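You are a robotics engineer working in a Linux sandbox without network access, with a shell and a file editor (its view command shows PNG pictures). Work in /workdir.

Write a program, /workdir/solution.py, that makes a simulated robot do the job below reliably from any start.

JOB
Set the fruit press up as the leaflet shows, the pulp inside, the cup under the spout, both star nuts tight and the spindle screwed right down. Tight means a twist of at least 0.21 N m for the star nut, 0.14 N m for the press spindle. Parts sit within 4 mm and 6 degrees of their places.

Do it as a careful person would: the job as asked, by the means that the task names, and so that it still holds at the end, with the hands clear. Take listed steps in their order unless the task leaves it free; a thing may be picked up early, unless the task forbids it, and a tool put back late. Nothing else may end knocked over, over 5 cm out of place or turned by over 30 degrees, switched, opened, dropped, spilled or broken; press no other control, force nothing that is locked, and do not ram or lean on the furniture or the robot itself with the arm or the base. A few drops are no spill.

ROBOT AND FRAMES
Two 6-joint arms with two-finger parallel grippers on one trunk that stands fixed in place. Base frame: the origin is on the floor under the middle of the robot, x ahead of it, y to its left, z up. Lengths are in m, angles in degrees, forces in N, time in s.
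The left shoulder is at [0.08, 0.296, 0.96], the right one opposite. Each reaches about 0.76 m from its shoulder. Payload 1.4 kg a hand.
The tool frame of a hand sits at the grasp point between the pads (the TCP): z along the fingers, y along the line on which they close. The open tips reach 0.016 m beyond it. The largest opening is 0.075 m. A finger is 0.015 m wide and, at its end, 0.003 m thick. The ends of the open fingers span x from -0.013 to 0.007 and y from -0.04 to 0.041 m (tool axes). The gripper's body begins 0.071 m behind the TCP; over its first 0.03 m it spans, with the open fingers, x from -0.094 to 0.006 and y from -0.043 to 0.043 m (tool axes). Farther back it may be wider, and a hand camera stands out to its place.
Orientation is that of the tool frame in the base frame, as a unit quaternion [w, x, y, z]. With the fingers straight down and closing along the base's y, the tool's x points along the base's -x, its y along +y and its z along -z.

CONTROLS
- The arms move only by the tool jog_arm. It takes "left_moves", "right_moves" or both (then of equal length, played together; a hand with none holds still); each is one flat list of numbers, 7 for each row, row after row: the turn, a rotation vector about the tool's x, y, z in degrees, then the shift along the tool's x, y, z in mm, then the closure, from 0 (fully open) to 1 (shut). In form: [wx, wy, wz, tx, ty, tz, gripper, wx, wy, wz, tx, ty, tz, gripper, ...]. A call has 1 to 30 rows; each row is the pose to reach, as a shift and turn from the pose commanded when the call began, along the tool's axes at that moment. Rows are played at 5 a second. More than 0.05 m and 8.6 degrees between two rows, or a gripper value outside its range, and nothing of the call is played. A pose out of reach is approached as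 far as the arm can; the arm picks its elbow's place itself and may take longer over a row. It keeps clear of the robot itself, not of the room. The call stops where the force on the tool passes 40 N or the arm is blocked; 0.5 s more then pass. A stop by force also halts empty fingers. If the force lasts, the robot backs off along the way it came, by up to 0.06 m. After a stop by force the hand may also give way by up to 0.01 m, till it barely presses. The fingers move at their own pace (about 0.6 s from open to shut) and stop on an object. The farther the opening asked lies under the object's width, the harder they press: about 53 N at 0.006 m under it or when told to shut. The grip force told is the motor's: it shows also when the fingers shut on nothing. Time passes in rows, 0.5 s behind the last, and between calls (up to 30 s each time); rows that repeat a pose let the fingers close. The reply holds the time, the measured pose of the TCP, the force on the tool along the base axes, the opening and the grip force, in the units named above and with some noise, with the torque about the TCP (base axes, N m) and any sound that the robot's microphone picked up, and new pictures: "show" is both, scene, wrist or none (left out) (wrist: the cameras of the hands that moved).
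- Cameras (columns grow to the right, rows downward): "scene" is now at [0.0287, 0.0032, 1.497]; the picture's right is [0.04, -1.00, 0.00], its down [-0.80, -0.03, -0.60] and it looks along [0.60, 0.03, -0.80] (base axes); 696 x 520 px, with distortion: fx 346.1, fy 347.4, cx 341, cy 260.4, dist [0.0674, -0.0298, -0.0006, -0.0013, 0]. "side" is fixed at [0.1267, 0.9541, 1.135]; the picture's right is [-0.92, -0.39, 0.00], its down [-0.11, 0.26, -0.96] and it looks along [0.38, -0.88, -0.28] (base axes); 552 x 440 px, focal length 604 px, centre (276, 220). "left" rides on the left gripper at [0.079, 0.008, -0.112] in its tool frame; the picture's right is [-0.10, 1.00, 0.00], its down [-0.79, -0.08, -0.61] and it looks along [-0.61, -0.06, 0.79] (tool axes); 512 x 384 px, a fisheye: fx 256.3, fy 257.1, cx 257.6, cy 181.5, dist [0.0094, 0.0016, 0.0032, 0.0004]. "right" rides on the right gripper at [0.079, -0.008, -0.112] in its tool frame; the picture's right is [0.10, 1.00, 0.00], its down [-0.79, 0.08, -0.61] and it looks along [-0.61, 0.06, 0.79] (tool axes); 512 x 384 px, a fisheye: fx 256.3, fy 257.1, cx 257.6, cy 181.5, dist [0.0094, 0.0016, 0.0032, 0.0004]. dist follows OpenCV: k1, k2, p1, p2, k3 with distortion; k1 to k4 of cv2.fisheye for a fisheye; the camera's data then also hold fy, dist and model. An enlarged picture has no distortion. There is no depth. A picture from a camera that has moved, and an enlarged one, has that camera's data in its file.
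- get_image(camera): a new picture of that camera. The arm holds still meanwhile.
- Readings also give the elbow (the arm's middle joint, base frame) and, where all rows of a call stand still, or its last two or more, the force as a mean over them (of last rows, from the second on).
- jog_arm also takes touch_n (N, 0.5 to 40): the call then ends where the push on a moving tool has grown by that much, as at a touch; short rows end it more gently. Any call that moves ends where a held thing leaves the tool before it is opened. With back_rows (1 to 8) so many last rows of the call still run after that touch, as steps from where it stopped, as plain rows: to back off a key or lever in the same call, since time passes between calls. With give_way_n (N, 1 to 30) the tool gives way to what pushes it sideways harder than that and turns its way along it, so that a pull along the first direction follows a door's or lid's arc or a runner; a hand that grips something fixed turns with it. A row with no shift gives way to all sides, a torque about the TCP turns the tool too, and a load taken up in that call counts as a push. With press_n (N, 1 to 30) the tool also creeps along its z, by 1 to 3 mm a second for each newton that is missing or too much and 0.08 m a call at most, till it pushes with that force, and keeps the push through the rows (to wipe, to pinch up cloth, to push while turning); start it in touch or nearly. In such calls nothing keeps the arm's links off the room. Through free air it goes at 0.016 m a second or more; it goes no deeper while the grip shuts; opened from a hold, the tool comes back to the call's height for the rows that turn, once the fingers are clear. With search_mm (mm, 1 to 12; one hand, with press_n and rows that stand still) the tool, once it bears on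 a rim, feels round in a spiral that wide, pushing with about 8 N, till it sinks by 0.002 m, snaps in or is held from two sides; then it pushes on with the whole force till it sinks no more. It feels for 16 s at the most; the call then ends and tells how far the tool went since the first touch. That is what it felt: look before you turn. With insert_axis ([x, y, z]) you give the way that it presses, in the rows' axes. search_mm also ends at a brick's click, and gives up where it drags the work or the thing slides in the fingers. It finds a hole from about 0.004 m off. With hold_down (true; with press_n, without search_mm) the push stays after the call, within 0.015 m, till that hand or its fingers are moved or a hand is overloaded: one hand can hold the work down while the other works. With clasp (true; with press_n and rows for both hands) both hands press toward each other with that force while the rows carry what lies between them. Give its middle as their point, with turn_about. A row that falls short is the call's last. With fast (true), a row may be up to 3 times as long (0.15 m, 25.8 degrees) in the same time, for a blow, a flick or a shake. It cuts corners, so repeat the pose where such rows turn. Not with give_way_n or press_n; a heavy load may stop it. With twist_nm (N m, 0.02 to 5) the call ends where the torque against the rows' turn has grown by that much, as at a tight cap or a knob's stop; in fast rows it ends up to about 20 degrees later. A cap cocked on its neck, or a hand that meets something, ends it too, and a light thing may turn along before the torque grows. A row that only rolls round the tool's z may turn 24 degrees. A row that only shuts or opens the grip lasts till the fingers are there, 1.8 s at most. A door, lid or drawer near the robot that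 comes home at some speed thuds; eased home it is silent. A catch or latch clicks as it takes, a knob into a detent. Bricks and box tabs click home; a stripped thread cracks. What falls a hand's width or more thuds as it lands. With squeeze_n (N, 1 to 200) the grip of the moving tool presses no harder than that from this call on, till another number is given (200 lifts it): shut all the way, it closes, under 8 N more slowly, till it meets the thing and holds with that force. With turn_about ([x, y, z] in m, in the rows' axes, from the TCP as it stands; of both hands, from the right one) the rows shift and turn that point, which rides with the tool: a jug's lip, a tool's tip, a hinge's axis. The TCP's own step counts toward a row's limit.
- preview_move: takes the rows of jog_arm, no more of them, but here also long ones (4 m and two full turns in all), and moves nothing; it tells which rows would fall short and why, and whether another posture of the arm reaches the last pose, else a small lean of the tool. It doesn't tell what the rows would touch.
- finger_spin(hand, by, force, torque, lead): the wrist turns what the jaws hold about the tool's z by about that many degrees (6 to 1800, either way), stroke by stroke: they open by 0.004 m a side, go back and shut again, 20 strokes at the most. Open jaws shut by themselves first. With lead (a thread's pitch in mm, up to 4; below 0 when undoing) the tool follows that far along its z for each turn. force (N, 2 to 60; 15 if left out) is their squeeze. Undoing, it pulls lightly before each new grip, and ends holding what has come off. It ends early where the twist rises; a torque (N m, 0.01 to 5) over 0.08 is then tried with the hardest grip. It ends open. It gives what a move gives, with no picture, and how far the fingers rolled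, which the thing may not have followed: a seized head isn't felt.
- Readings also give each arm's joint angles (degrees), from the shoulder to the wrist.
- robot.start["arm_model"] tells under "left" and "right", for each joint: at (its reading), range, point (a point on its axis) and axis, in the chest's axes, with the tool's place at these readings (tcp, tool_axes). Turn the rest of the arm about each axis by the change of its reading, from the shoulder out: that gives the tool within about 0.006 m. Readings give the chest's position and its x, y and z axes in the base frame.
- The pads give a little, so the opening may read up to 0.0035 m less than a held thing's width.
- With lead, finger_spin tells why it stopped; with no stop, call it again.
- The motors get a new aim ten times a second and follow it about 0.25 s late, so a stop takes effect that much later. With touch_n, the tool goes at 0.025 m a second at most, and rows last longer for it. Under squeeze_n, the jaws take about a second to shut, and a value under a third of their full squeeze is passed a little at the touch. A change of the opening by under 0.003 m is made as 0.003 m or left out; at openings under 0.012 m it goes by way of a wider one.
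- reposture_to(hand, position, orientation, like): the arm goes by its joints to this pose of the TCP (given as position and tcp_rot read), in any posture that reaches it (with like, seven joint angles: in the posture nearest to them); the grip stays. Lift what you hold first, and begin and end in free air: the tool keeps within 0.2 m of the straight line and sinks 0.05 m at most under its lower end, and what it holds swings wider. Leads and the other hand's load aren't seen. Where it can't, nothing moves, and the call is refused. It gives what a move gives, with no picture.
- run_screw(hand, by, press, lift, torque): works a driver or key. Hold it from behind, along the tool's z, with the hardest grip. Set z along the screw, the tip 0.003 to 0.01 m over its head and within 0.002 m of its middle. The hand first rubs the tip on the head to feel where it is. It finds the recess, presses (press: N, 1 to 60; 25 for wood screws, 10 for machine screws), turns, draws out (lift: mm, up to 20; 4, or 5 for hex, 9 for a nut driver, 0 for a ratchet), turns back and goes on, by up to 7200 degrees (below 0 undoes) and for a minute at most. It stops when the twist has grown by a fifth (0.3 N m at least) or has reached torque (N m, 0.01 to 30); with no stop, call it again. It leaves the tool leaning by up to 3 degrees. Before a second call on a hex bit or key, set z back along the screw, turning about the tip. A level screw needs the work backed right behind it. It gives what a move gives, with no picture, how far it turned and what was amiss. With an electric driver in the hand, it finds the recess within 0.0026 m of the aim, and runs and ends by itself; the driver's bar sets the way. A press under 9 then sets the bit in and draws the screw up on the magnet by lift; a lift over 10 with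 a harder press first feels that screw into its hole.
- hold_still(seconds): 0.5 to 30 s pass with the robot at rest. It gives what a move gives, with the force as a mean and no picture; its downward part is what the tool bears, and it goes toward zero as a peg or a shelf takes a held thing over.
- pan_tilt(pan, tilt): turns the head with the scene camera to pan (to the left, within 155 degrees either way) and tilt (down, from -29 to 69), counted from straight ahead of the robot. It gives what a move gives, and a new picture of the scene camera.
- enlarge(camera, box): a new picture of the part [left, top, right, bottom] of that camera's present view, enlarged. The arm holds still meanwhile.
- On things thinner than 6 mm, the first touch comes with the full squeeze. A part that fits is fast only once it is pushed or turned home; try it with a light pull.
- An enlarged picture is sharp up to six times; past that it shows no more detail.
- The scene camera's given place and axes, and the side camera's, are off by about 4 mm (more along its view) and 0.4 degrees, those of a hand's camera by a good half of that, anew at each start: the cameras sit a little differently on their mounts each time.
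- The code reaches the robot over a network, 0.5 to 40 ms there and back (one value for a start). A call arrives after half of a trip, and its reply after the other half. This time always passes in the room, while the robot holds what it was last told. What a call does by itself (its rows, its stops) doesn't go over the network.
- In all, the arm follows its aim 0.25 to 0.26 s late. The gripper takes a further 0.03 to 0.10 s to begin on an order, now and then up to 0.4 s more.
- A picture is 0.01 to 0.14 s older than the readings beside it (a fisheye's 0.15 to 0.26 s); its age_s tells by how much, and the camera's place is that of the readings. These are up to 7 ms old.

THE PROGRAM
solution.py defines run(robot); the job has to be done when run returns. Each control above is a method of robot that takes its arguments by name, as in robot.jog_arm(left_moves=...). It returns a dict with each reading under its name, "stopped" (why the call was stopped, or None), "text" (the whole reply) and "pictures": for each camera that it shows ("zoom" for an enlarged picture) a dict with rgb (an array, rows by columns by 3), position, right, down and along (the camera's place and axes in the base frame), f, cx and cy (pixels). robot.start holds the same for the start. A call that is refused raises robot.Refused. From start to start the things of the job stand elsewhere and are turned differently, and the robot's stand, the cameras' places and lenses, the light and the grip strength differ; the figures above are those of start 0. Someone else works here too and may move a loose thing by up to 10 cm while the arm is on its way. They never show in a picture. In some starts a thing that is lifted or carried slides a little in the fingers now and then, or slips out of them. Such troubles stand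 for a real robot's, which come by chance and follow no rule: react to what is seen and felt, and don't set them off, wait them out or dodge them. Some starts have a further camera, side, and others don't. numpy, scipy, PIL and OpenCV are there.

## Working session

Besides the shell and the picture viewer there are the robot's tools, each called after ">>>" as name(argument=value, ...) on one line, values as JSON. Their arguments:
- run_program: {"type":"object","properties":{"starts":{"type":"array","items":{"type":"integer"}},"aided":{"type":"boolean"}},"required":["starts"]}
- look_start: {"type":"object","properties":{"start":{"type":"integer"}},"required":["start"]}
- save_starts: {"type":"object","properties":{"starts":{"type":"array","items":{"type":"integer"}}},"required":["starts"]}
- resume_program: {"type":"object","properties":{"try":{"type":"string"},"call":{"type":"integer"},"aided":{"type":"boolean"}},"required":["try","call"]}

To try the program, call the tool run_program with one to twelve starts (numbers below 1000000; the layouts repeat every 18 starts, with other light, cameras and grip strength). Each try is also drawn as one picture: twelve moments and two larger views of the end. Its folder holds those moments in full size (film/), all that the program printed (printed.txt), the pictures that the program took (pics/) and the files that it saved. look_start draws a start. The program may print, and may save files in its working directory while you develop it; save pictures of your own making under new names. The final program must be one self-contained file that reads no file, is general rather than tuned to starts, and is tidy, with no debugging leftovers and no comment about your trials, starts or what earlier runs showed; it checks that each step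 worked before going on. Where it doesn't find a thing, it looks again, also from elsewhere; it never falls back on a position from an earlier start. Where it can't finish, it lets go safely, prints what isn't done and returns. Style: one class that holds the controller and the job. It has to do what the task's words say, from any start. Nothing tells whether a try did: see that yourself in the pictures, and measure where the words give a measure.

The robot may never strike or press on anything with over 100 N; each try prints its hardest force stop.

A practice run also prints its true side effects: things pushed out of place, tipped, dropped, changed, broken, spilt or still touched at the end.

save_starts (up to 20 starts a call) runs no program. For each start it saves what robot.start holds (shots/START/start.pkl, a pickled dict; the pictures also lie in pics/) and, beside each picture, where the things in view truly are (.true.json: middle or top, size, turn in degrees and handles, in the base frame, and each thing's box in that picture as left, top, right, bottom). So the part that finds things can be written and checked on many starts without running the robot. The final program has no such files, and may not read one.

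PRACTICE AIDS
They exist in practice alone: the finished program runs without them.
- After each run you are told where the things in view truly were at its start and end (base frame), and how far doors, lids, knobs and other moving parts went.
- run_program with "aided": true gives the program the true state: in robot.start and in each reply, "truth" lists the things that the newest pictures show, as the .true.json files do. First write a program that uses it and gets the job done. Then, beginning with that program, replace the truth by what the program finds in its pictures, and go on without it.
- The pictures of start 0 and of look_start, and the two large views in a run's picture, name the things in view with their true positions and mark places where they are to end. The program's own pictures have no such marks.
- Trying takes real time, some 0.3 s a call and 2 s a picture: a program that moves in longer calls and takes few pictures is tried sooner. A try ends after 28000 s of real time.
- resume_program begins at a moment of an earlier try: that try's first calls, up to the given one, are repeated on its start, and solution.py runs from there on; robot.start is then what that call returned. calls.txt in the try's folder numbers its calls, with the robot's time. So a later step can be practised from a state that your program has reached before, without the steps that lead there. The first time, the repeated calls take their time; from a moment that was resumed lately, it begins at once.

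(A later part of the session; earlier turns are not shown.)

View /workdir/tmp/m.png

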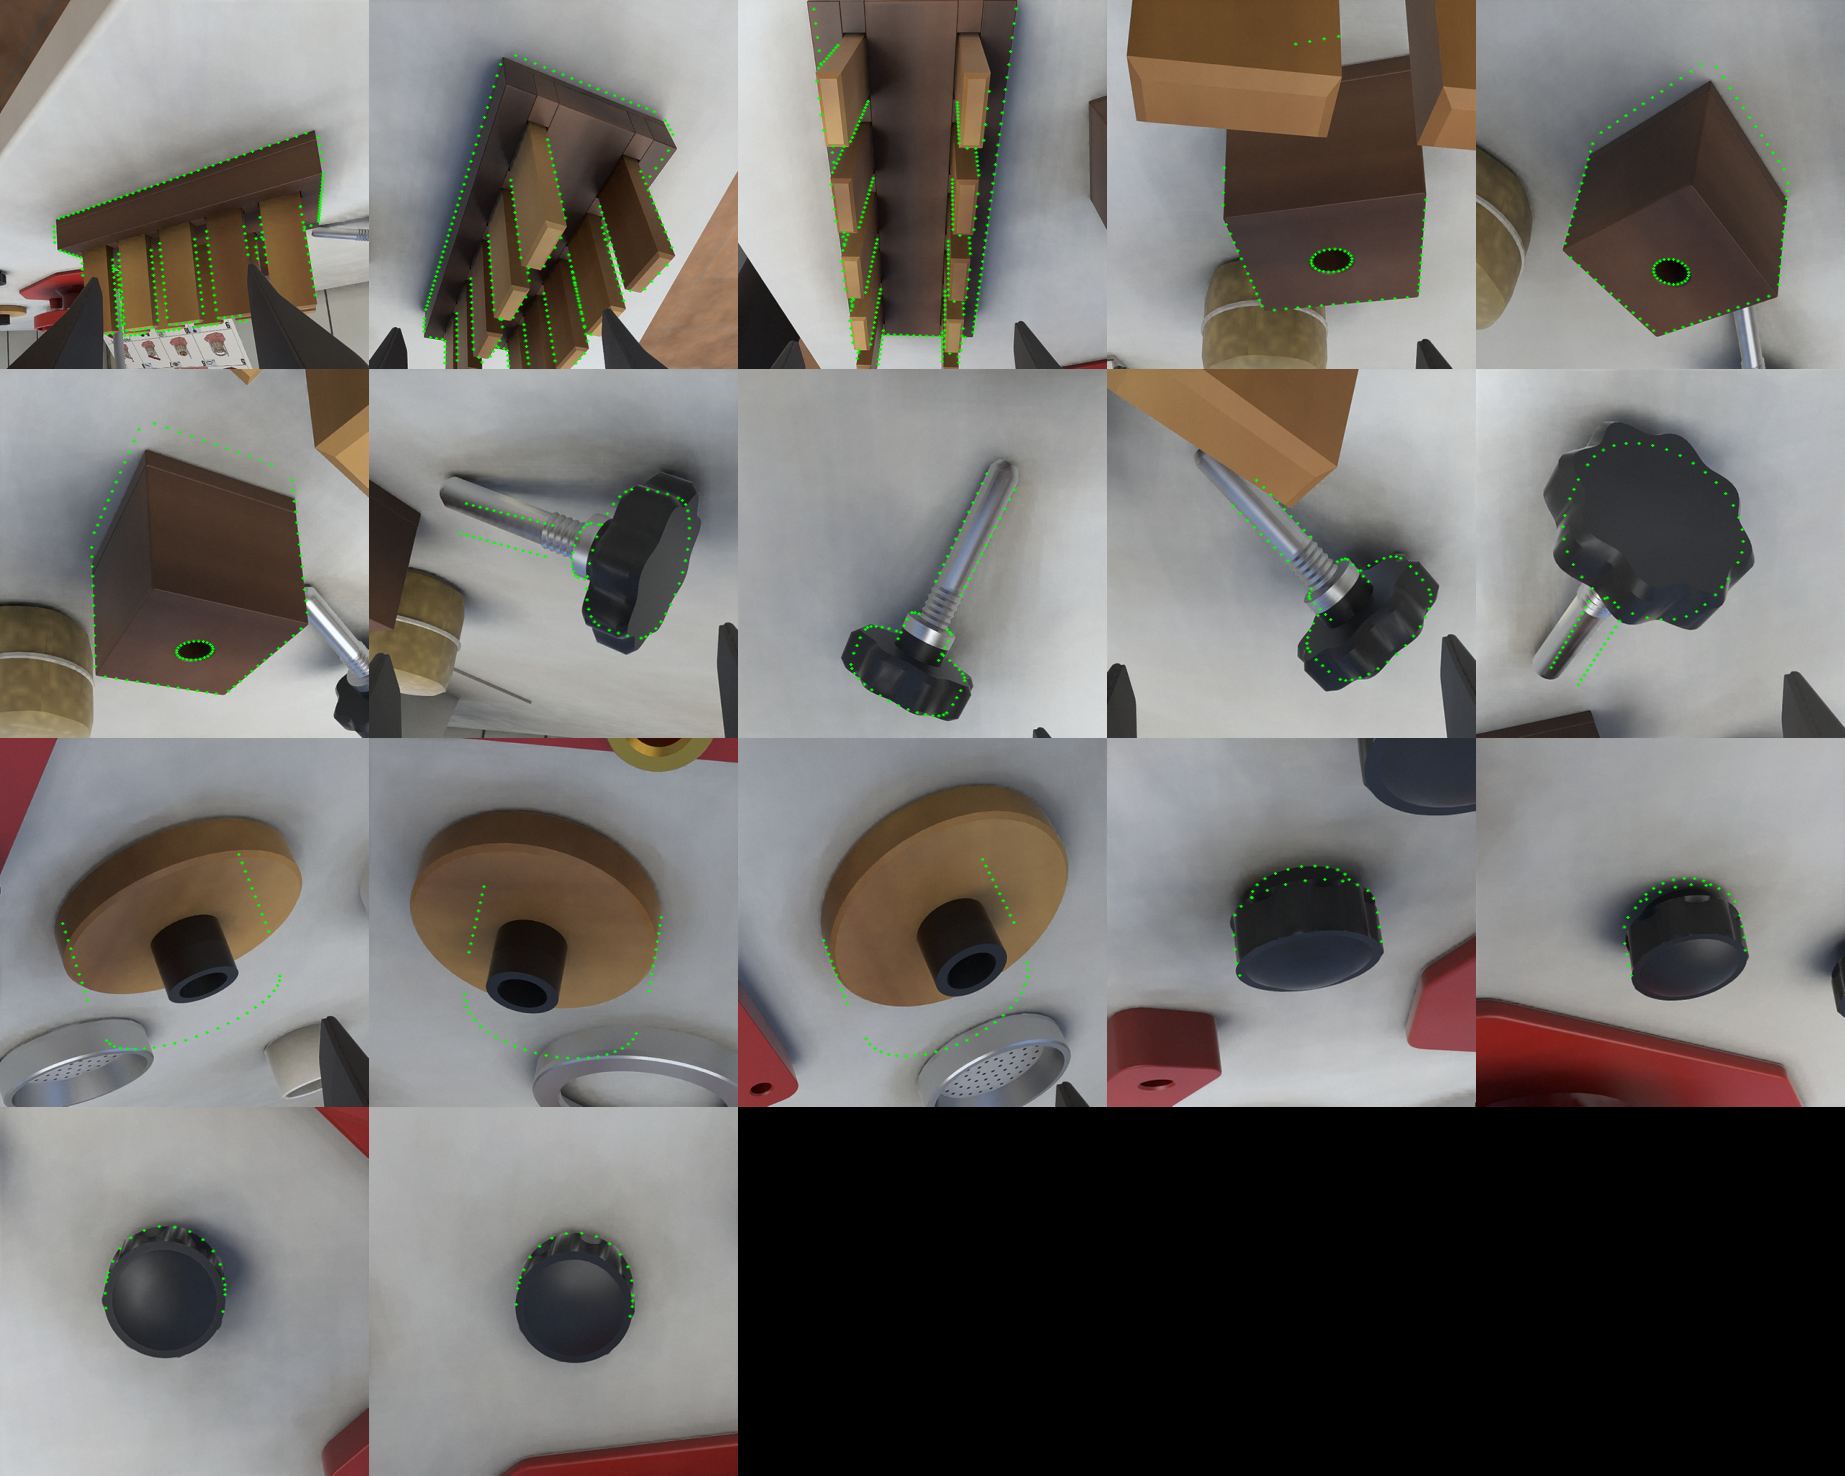

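```bash
cd /workdir && ls -la . src tmp && cat build.sh dev.py solution.py
```

```text
.:
total 124
drwxr-xr-x 11 agent agent  4096 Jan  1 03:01 .
drwxr-xr-x 22 root  root   4096 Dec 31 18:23 ..
drwxr-xr-x  2 agent agent  4096 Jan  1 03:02 __pycache__
-rwxr-xr-x  1 agent agent    55 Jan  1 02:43 build.sh
-rw-r--r--  1 agent agent   711 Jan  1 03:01 dev.py
-rw-r--r--  1 agent agent  2297 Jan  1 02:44 dev2.py
-rw-r--r--  1 agent agent  3303 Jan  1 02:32 devlib.py
drwxr-xr-x  2 agent agent  4096 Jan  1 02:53 old
drwxr-xr-x  2 agent agent  4096 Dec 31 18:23 pics
-rw-r--r--  1 agent agent 55885 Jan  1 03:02 press.py
drwxr-xr-x 31 agent agent  4096 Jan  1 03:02 runs
drwxr-xr-x 20 agent agent  4096 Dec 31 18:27 shots
-rw-r--r--  1 agent agent  1730 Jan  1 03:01 solution.py
drwxr-xr-x  2 agent agent  4096 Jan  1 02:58 src
drwxr-xr-x  3 agent agent  4096 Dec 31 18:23 start0
drwxr-xr-x  2 agent agent  4096 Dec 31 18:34 survey
drwxr-xr-x  3 agent agent  4096 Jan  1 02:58 tmp

src:
total 76
drwxr-xr-x  2 agent agent  4096 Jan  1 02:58 .
drwxr-xr-x 11 agent agent  4096 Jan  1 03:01 ..
-rw-r--r--  1 agent agent  2593 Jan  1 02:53 a_frames.py
-rw-r--r--  1 agent agent  6183 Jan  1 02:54 b_shapes.py
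-rw-r--r--  1 agent agent  7151 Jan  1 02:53 c_parts.py
-rw-r--r--  1 agent agent 10500 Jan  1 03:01 d_pictures.py
-rw-r--r--  1 agent agent  5421 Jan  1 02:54 e_arm.py
-rw-r--r--  1 agent agent 17662 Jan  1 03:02 f_core.py
-rw-r--r--  1 agent agent  6375 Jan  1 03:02 g_see.py

tmp:
total 13460
drwxr-xr-x  3 agent agent    4096 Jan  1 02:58 .
drwxr-xr-x 11 agent agent    4096 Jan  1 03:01 ..
drwxr-xr-x  2 agent agent    4096 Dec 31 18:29 __pycache__
-rw-r--r--  1 agent agent  167039 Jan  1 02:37 arm12.pkl
-rw-r--r--  1 agent agent  166811 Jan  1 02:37 arm8.pkl
-rw-r--r--  1 agent agent     857 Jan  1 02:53 armfit.py
-rw-r--r--  1 agent agent    2001 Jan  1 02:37 armmodel.py
-rw-r--r--  1 agent agent    8273 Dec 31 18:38 basefit.pkl
-rw-r--r--  1 agent agent    5265 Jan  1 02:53 basefit.py
-rw-r--r--  1 agent agent     847 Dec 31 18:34 cam.py
-rw-r--r--  1 agent agent     762 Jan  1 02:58 fake.py
-rw-r--r--  1 agent agent   67835 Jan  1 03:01 found.pkl
-rw-r--r--  1 agent agent 3112472 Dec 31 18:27 g0.png
-rw-r--r--  1 agent agent 3278569 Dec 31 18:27 g1.png
-rw-r--r--  1 agent agent 3075620 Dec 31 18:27 g2.png
-rw-r--r--  1 agent agent    2065 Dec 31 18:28 kin.py
-rw-r--r--  1 agent agent 2761029 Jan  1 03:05 m.png
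-rw-r--r--  1 agent agent 1063125 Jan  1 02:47 m2.png
-rw-r--r--  1 agent agent     996 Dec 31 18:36 meas.py
-rw-r--r--  1 agent agent     434 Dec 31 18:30 mont.py
-rw-r--r--  1 agent agent    3741 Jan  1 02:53 partfit.py
-rw-r--r--  1 agent agent     439 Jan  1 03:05 t1.py
-rw-r--r--  1 agent agent     806 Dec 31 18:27 truth.py
-rw-r--r--  1 agent agent    1530 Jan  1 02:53 vis.py
#!/bin/bash
cd /workdir; cat src/[a-z]_*.py > press.py
import os
os.environ['OPENBLAS_NUM_THREADS']='1'
import sys,pickle,time,faulthandler,traceback; sys.path.insert(0,'/workdir')
import press
from press import *
cv2.setNumThreads(1)
np.set_printoptions(suppress=True,linewidth=200,precision=2)
D=np.degrees; RAD=np.radians; U1=spread(1,1)
def watchdog(sec): faulthandler.dump_traceback_later(sec,exit=True,file=open('watchdog.txt','w'))
def slim(p): return {k:v for k,v in p.items() if not isinstance(k,tuple) and k!='colours'}
class Counting:
    def __init__(s,robot,n=0): s._r=robot; s.start=robot.start; s.Refused=robot.Refused; s.n=n
    def __getattr__(s,k):
        f=getattr(s._r,k)
        def g(**kw):
            s.n+=1; return f(**kw)
        return g
import sys; sys.path.insert(0,'/workdir')
from dev import *
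class J(FruitPress):
    def sight_base(s,pic,least=.5):
        e,_=s.apparent_base(pic,s.cal); f0=pic['frame']; ok=super().sight_base(pic,least); h=pic['camera']
        print(h,ok,'moved',gap_to(inv(f0)@e,inv(pic['frame'])@s.place['base'])/U1,file=LOG); return ok
def run(robot):
    global LOG; LOG=open('log.txt','w',buffering=1); watchdog(900); t=time.process_time()
    j=J(Counting(robot)); j.survey(); out=[]
    for h in HANDS:
        j.calibrate(h)
        print(h,'zero',D(j.cal[ZERO[h]]),'+-',D(np.sqrt(np.diag(j.cal_doubt))[ZERO[h]]),'lash',D(j.cal[LASH[h]]),'mount',j.cal[MOUNT[h]]/U1,np.sqrt(np.diag(j.cal_doubt))[MOUNT[h]]/U1,'base',j.place['base'][:3,3]*1e3,heading(j.place['base'][:3,0]),'cpu',time.process_time()-t,j.robot.n)
        for n in (('rack','block','spindle','parcel','nut0') if h=='left' else ('cup','plate','beam','hoop','strainer')):
            if n not in j.place: continue
            P=j.bounds(n,margin=.012); c=P.mean(0); Q=j.viewpoints(h,c,(.25,.3) if n in('rack','beam') else (.17,.24),skip=(n,*j.racked) if n=='rack' else (n,)); V=[]
            for k in range(min(len(Q),4 if n in('spindle','nut0') else 3)):
                e=chain(j.shoulder[h],Q)[0]@np.r_[j.camera_place[h],1]
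                i=np.argmin(e[:,2]) if not V else np.argmax(np.min([np.linalg.norm(e-e[v],axis=1) for v in V],0)); V.append(i)
                j.go(h,Q[i],5); out.append((n,slim(j.picture(h,P)),j.place[n],j.blockers(dict(camera=h),n,*j.racked) if n=='rack' else j.blockers(dict(camera=h),n)))
        print('lag',D(j.lag[h]).T)
    j.park('right'); pickle.dump((out,j.place),open('views.pkl','wb')); print('cpu',time.process_time()-t,j.robot.n)
```

```bash
cd /workdir && cat src/a_frames.py src/b_shapes.py src/c_parts.py
```

```text
"""Sets up the fruit press as its leaflet shows.

The parts are found by colour and measured by fitting their edges to the pictures. The press base serves as
the landmark on which both arms and all cameras are calibrated. Grips and paths are chosen for reach and clearance.
"""
import functools
import itertools
import math

import cv2
import numpy as np
from scipy.spatial.transform import Rotation

MM = 0.001
UP = np.array([0.0, 0.0, 1.0])


# ---------------------------------------------------------------- frames

def frame(p=(0, 0, 0), R=None):
    T = np.eye(4)
    T[:3, 3] = p
    if R is not None:
        T[:3, :3] = R
    return T


def rot(w):
    return cv2.Rodrigues(np.asarray(w, float))[0]


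def rotvec(R):
    return Rotation.from_matrix(R[:3, :3]).as_rotvec()


def turns(axis, a):
    """Rotations by the angles a (radians) about one of the three axes."""
    R = np.zeros(np.shape(a) + (3, 3))
    i, j = (axis + 1) % 3, (axis + 2) % 3
    R[..., axis, axis] = 1
    R[..., i, i] = R[..., j, j] = np.cos(a)
    R[..., j, i] = np.sin(a)
    R[..., i, j] = -np.sin(a)
    return R


def spun(axis, deg):
    return frame(R=turns(axis, math.radians(deg)))


def flat(x, y, z, yaw=0.0):
    return frame((x, y, z)) @ spun(2, yaw)


def shift(x=0.0, y=0.0, z=0.0):
    """A frame shifted by so many millimetres."""
    return frame(np.array([x, y, z]) * MM)


def inv(T):
    return frame(-T[:3, :3].T @ T[:3, 3], T[:3, :3].T)


def apply(T, P):
    return np.asarray(P, float) @ T[:3, :3].T + T[:3, 3]


def nudged(T, x):
    """T shifted by x[:3] and turned about its own origin by x[3:], both in the outer axes."""
    return frame(T[:3, 3] + x[:3], rot(x[3:]) @ T[:3, :3])


def gap_to(A, B):
    """The nudge that takes A to B."""
    return np.r_[B[:3, 3] - A[:3, 3], rotvec(B[:3, :3] @ A[:3, :3].T)]


def unit(v):
    v = np.asarray(v, float)
    return v / np.maximum(np.linalg.norm(v, axis=-1, keepdims=True), 1e-12)


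def norm(v):
    return float(np.linalg.norm(v))


def heading(v):
    return math.degrees(math.atan2(v[1], v[0]))


def wrap(deg, period=360.0):
    return (deg + period / 2) % period - period / 2


def lean(T):
    return math.degrees(math.acos(min(1.0, max(-1.0, T[2, 2]))))


def spread(mm, deg):
    """A nudge from one value or three for the shift and for the turn."""
    return np.r_[np.ones(3) * mm * MM, np.radians(np.ones(3) * deg)]


def doubt(mm, deg, T=np.eye(4)):
    """The covariance of a nudge whose standard deviations are given along the axes of T."""
    A = np.kron(np.eye(2), T[:3, :3]) * spread(mm, deg)
    return A @ A.T


# ---------------------------------------------------------------- shapes (drawn in mm)

ANY, LIGHT, RED, DARK, WOOD, BROWN, GREY = range(7)
TINTS = np.array([[0, 0, 0], [.6, .2, .2], [1, -.5, -.5], [-.33, -.33, -.33], [.1, .9, -1], [-.2, -.4, -.4], [-.5, -.3, -.1]],
                 np.float32)
# How far a colour seen (column) stands for the colour expected (row).
LIKENESS = np.eye(7)
LIKENESS[BROWN, [WOOD, DARK]], LIKENESS[WOOD, BROWN], LIKENESS[DARK, GREY], LIKENESS[GREY, DARK] = 0.6, 0.5, 0.3, 0.3


def edge_rows(P, tangent, side, tint, faces=None):
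    """Edge samples: place, tangent, the side with more of the tint, the tint, and two face normals.

    An edge with face normals counts only where it is an outline, with just one of the two faces in view.
    """
    columns = (np.asarray(P) * MM, tangent, side, [tint]) + (faces or (np.zeros(3), np.zeros(3)))
    return np.hstack([np.broadcast_to(c, (len(P), np.shape(c)[-1])) for c in columns])


def line(a, b, side, tint, faces=None, step=4.0):
    a, b = np.array(a, float), np.array(b, float)
    n = max(2, round(norm(b - a) / step))
    return edge_rows(a + (b - a) * ((np.arange(n) + 0.5) / n)[:, None], unit(b - a), unit(side), tint, faces)


def sides(corners, z):
    """Ends and outward normal of each side of a level polygon whose corners run anticlockwise."""
    C = np.c_[np.array(corners, float), np.full(len(corners), z)]
    return [(a, b, np.cross(unit(b - a), UP)) for a, b in zip(C, np.roll(C, -1, 0))]


def outline(corners, z, tint, inward=1, trim=1.5):
    return np.vstack([line(a + trim * unit(b - a), b - trim * unit(b - a), -inward * n, tint) for a, b, n in sides(corners, z)])


def slab(corners, z0, z1, tint, trim=1.5, step=4.0):
    """The outline edges of an upright prism."""
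    out = []
    for z, cap in ((z0, -UP), (z1, UP)):
        out += [line(a + trim * unit(b - a), b - trim * unit(b - a), -n - cap, tint, (n, cap), step) for a, b, n in sides(corners, z)]
    walls = sides(corners, z0)
    if z1 - z0 > 4 * trim:
        out += [line(b + trim * UP, b + (z1 - z0 - trim) * UP, -n - m, tint, (n, m), step)
                for (_, b, n), (_, _, m) in zip(walls, walls[1:] + walls[:1])]
    return np.vstack(out)


def around(r, z, at=(0, 0), n=12):
    a = np.arange(n) * 2 * math.pi / n
    return np.c_[at[0] + r * np.cos(a), at[1] + r * np.sin(a), np.full(n, z)]


def circle(r, z, tint, side=(-1, 0), at=(0, 0), cap=0):
    """A level circle; side is (outward, upward). With cap it is a cylinder's upper (1) or lower (-1) outline."""
    n = int(np.clip(1.6 * r, 24, 90))
    out = around(1, 0, n=n)
    if cap:
        return edge_rows(around(r, z, at, n), np.cross(UP, out), -out - cap * UP, tint, (out, cap * UP))
    return edge_rows(around(r, z, at, n), np.cross(UP, out), out * side[0] + UP * side[1], tint)


def oblong(x0, x1, y0, y1):
    return [(x0, y0), (x1, y0), (x1, y1), (x0, y1)]


def decagon(apothem):
    return around(apothem / math.cos(math.pi / 10), 0, n=10)[:, :2]


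def points(xs, ys, zs):
    return np.array(list(itertools.product(xs, ys, zs)), float)


def tube(r, z0, z1, bore=0.0, at=(0, 0)):
    return "tube", np.array([at[0], at[1], bore, r, z0, z1]) * MM


def prism(corners, z0, z1):
    walls = [np.r_[n, n @ a * MM] for a, _, n in sides(corners, 0)]
    return "hull", np.vstack(walls + [[0, 0, 1, z1 * MM], [0, 0, -1, -z0 * MM]])


def shape(edges=(), barrels=(), solids=(), inside=(), outside=(), period=0, radius=0):
    """A thing's model.

    barrels are upright cylinders (x, y, r, z0, z1, tint), whose outlines depend on the view; inside lists
    (colour, points) that the thing covers and outside points just clear of it; period is the turn after which it
    looks the same (0 if it is round) and radius bounds it from its origin.
    """
    return {"edges": np.vstack([np.zeros((0, 16)), *edges]), "barrels": list(barrels), "solids": list(solids),
            "inside": [(c, np.vstack(P) * MM) for c, *P in inside], "outside": np.vstack([np.zeros((0, 3)), *outside]) * MM,
            "period": period, "radius": radius * MM}


def edges_from(model, eye):
    out = [model["edges"]]
    for x, y, r, z0, z1, tint in model["barrels"]:
        d = eye[:2] / MM - (x, y)
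        half = math.degrees(math.acos(min(1.0, r / max(norm(d), 1e-6))))
        for s in (1, -1):
            e = spun(2, heading(d) + s * half)[:3, 0]
            out.append(line(e * r + [x, y, z0], e * r + [x, y, z1], -e, tint, step=3))
    return np.vstack(out)


def hidden(solids, P, eye, skin=0.4 * MM):
    """Which of the points P lie behind one of the solids, each shrunk by skin, as seen from eye."""
    D = eye - P
    out = np.zeros(len(P), bool)
    for kind, s in solids:
        if kind == "hull":
            rate = D @ s[:, :3].T
            t = (s[:, 3] - skin - P @ s[:, :3].T) / np.where(np.abs(rate) < 1e-9, 1e-9, rate)
            enter = np.where(rate <= -1e-9, t, 0).max(1).clip(0)
            out |= enter < np.where(rate > -1e-9, t, 1).min(1).clip(None, 1)
        else:
            dz = np.where(np.abs(D[:, 2]) < 1e-9, 1e-9, D[:, 2])
            ta, tb = (s[4] + skin - P[:, 2]) / dz, (s[5] - skin - P[:, 2]) / dz
            t0, t1 = np.minimum(ta, tb).clip(0), np.maximum(ta, tb).clip(None, 1)
            q, d = P[:, :2] - s[:2], D[:, :2]
            tm = np.clip(-(q * d).sum(1) / ((d * d).sum(1) + 1e-12), t0, np.maximum(t0, t1))
            r0, r1, rm = (np.hypot(*(q + d * t[:, None]).T) for t in (t0, t1, tm))
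            out |= (t0 < t1) & (rm < s[3] - skin) & (np.maximum(r0, r1) > s[2] + skin)
    return out


def distance(solids, P):
    """Distance from the points P to the nearest of the solids, negative inside."""
    out = np.full(len(P), np.inf)
    for kind, s in solids:
        if kind == "hull":
            d = (P @ s[:, :3].T - s[:, 3]).max(1)
        else:
            r = np.hypot(P[:, 0] - s[0], P[:, 1] - s[1])
            across = np.maximum(r - s[3], s[2] - r) if s[2] else r - s[3]
            along = np.maximum(s[4] - P[:, 2], P[:, 2] - s[5])
            d = np.hypot(across.clip(0), along.clip(0)) + np.maximum(across, along).clip(None, 0)
        out = np.minimum(out, d)
    return out


# ---------------------------------------------------------------- the parts (mm)

POST_Y, POST_SHOULDER, STUD_TOP = 86.4, 168.0, 197.0
RING_TOP, SLOT_RADIUS, WELL_FLOOR = 69.3, 50.7, 54.0
STAVE_WIDTH, STAVE_THICKNESS, STAVE_LENGTH = 24.0, 9.0, 90.0
RACK_POCKETS = [shift(x, y, 6) for y in (-26, 26) for x in (-72, -36, 0, 36, 72)]
RACK_TOP, BLOCK_TOP = 24.0, 55.0
SPINDLE_COLLAR, KNOB_BOTTOM, KNOB_TOP, KNOB_RADIUS = 55.0, 68.0, 82.0, 24.0


def base_shape():
    foot = [(-74, -60), (-46, -104), (46, -104), (134, -34), (134, 34), (46, 104), (-46, 104), (-74, 60)]
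    edges = [slab(foot, 0, 4.6, RED, 6, 6), circle(72, 64.7, ANY)[3:-2], circle(68, 64.7, LIGHT, (1, 0))[3:-2],
             circle(72, 47.3, LIGHT, (0, 1))[3:-2], outline(decagon(42.4), RING_TOP, LIGHT, -1, 2),
             outline(decagon(59.6), RING_TOP, LIGHT, 1, 2), outline(oblong(71.3, 74.3, -16, 16), 12.9, LIGHT, 1, 1)]
    edges += [outline(np.array(oblong(46, 55.5, -12.4, 12.4)) @ spun(2, 18 + 36 * k)[:2, :2].T, RING_TOP, LIGHT, -1, 2)
              for k in range(10)]
    solids = [prism(foot, 0, 4.6), tube(72, 47.3, WELL_FLOOR), tube(72, 47.3, 64.7, 68), tube(59.6, 47.3, RING_TOP, 44),
              prism(oblong(60, 90, -10, 10), 47.3, 63), tube(24, 0, 47.3)]
    barrels = []
    for s in (1, -1):
        at, rail = (0, s * POST_Y), oblong(84, 124, s * 29 - 2, s * 29 + 2)
        edges += [circle(7, POST_SHOULDER, ANY, at=at)[::2], circle(3.3, STUD_TOP, ANY, at=at)[::2], outline(rail, 12.9, LIGHT, 1, 1)]
        barrels += [(*at, 7, 120, 160, ANY), (*at, 4, 176, 192, ANY)]
        solids += [tube(7, 0, POST_SHOULDER, 0, at), tube(4, 0, STUD_TOP, 0, at), tube(11, 0, 20, 0, at), prism(rail, 0, 12.9)]
    rim = np.vstack([np.linspace(a, b, 5)[:-1] for a, b, _ in sides(foot, 3)])
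    return shape(edges, barrels, solids, [(RED, around(64, 62), rim * [0.92, 0.92, 1])], [rim * [1.09, 1.09, 1]], 360, 220)


def stave_shape():
    section = oblong(-STAVE_WIDTH / 2, STAVE_WIDTH / 2, -STAVE_THICKNESS / 2, STAVE_THICKNESS / 2)
    return shape([slab(section, 0, STAVE_LENGTH, WOOD, 1.5, 2.5)], [], [prism(section, 0, STAVE_LENGTH)],
                 [(WOOD, points([0, -8, 8], [0], [45, 8, 26, 64, 82]))],
                 [points([-19, 19], [0], [15, 45, 75]), points([0], [0], [-8, 98])], 180, 92)


def rack_shape(filled):
    """The rack with a stave in each of the pockets listed."""
    body, stave = oblong(-98, 98, -45, 45), stave_shape()
    edges, solids = [slab(body, 0, RACK_TOP, BROWN, 3, 5)], [prism(body, 0, RACK_TOP)]
    inside = [(BROWN, points([-92, 92], [0, -38, 38], [20]), points([-54, -18, 18, 54], [-40, 40], [20]))]
    for k in filled:
        x, y, z = RACK_POCKETS[k][:3, 3] / MM
        edges.append(stave["edges"][stave["edges"][:, 2] > 0.03][::2] + np.r_[RACK_POCKETS[k][:3, 3], np.zeros(13)])
        solids.append(prism(oblong(x - 12, x + 12, y - 4.5, y + 4.5), z, z + STAVE_LENGTH))
        inside.append((WOOD, points([x], [y], [55, 88])))
    return shape(edges, [], solids, inside, [points([-110, 110], [-30, 0, 30], [12]), points([-70, 0, 70], [-58, 58], [12])], 360, 150)


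def spindle_shape():
    knob = (0, 0, KNOB_RADIUS - 1.5, KNOB_BOTTOM + 2, KNOB_TOP - 2, DARK)
    middle = (KNOB_BOTTOM + KNOB_TOP) / 2
    return shape([circle(KNOB_RADIUS - 2, KNOB_TOP, DARK, cap=1), circle(KNOB_RADIUS - 2, KNOB_BOTTOM, DARK, cap=-1),
                  circle(5, 0.5, ANY, cap=-1), circle(9, SPINDLE_COLLAR, ANY, cap=-1)],
                 [knob, (0, 0, 5.3, 2, 42, ANY), (0, 0, 9, SPINDLE_COLLAR + 1, KNOB_BOTTOM - 1, ANY)],
                 [tube(5.5, 0, SPINDLE_COLLAR), tube(9, SPINDLE_COLLAR, KNOB_BOTTOM), tube(KNOB_RADIUS - 2, KNOB_BOTTOM, KNOB_TOP)],
                 [(DARK, points([0], [0], [middle]), around(17, KNOB_BOTTOM + 3), around(17, KNOB_TOP - 3)),
                  (GREY, points([0], [0], [6, 16, 26, 36, 46]))],
                 [points([0], [-30, 30], [middle]), points([0], [-22, 22], [KNOB_BOTTOM - 9, KNOB_TOP + 9])], 360, 88)


def beam_shape():
    bar = oblong(-102, 102, -15, 15)
    edges = [slab(bar, 0, 16, RED, 5), circle(12, 24, WOOD), circle(6.1, 24, WOOD, (1, 0))]
    edges += [circle(4.4, 16, LIGHT, (1, 0), (s * POST_Y, 0)) for s in (1, -1)]
    return shape(edges, [], [prism(bar, 0, 16), tube(12, 0, 24)],
                 [(RED, points([-30, 30, -60, 60, -96, 96], [-10, 10], [14])), (WOOD, around(9, 24, n=4))],
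                 [points([-80, -30, 30, 80], [-26, 26], [8]), points([-113, 113], [-8, 8], [8])], 180, 106)


def block_shape():
    body = oblong(-26, 26, -26, 26)
    return shape([slab(body, 0, BLOCK_TOP, BROWN), circle(6, BLOCK_TOP, LIGHT, (1, 0))], [], [prism(body, 0, BLOCK_TOP)],
                 [(BROWN, points([-21, 21], [-21, 21], [BLOCK_TOP - 3, 4]), around(14, BLOCK_TOP, n=4))], [around(48, 26)], 90, 68)


SHAPES = {
    "base": base_shape(), "stave": stave_shape(), "spindle": spindle_shape(), "beam": beam_shape(), "block": block_shape(),
    "rack": rack_shape([]),
    "strainer": shape([circle(41.3, 18, ANY), circle(37.8, 18, ANY), circle(41.5, 0, GREY, cap=-1), circle(32, 4, ANY)], [],
                      [tube(41.5, 0, 18, 37.5), tube(41.5, 0, 4)],
                      [(GREY, around(12, 4, n=6), around(26, 5), around(37, 12))], [around(53, 9)], 0, 46),
    "parcel": shape([circle(28, 54, WOOD, cap=1), circle(28, 0, WOOD, cap=-1)], [(0, 0, 29.7, 12, 42, WOOD)], [tube(29.5, 0, 54)],
                    [(WOOD, points([0], [0], [54, 42]), around(23, 52), around(23, 4))], [around(50, 27)], 0, 62),
    "hoop": shape([circle(62.5, 16, ANY), circle(47, 16, ANY), circle(62.5, 0, GREY, cap=-1), circle(47, 12.5, ANY)], [],
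                  [tube(62.5, 0, 16, 58.5), tube(62.5, 12.5, 16, 47)],
                  [(GREY, around(52, 16, n=18), around(59, 16, n=18))], [around(25, 8), around(74, 8)], 0, 66),
    "plate": shape([circle(44.5, 13, WOOD, cap=1), circle(44.5, 0, WOOD, cap=-1), circle(12.8, 34, ANY), circle(8.7, 34, ANY),
                    circle(12.8, 13, DARK, cap=-1)], [(0, 0, 12.8, 15, 32, DARK)], [tube(44.5, 0, 13), tube(12.8, 0, 34)],
                   [(WOOD, around(39, 12, n=16)), (DARK, around(6, 30, n=6))], [around(55, 6)], 0, 48),
    "cup": shape([circle(25, 40, ANY), circle(22.4, 40, LIGHT, (1, 0)), circle(25, 0, ANY, cap=-1)], [(0, 0, 25, 4, 36, ANY)],
                 [tube(25, 0, 40, 22.4), tube(25, 0, 3)],
                 [(GREY, points([0], [0], [40]), around(9, 40, n=6), around(18, 40))], [around(44, 20)], 0, 48),
    "nut": shape([circle(14.2, 16, DARK, cap=1), circle(14.2, 5, DARK, cap=-1), circle(10, 0, DARK, cap=-1)],
                 [(0, 0, 14.5, 6, 15, DARK)], [tube(14.5, 5, 17), tube(10, 0, 17)],
                 [(DARK, points([0], [0], [10]), around(10, 11, n=8))], [around(23, 9), around(30, 9)], 0, 23),
}


def kind_of(name):
    return name.rstrip("0123456789")


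def lying_spindle():
    """The spindle's frame when it rests on its knob's rim and its tip, with the knob over the origin and the tip toward x."""
    slope = math.degrees(math.atan2(KNOB_RADIUS - 1.5 - 5.3, KNOB_BOTTOM))
    return shift(0, 0, KNOB_RADIUS - 1.5) @ spun(1, slope - 90) @ shift(0, 0, -KNOB_BOTTOM)
```

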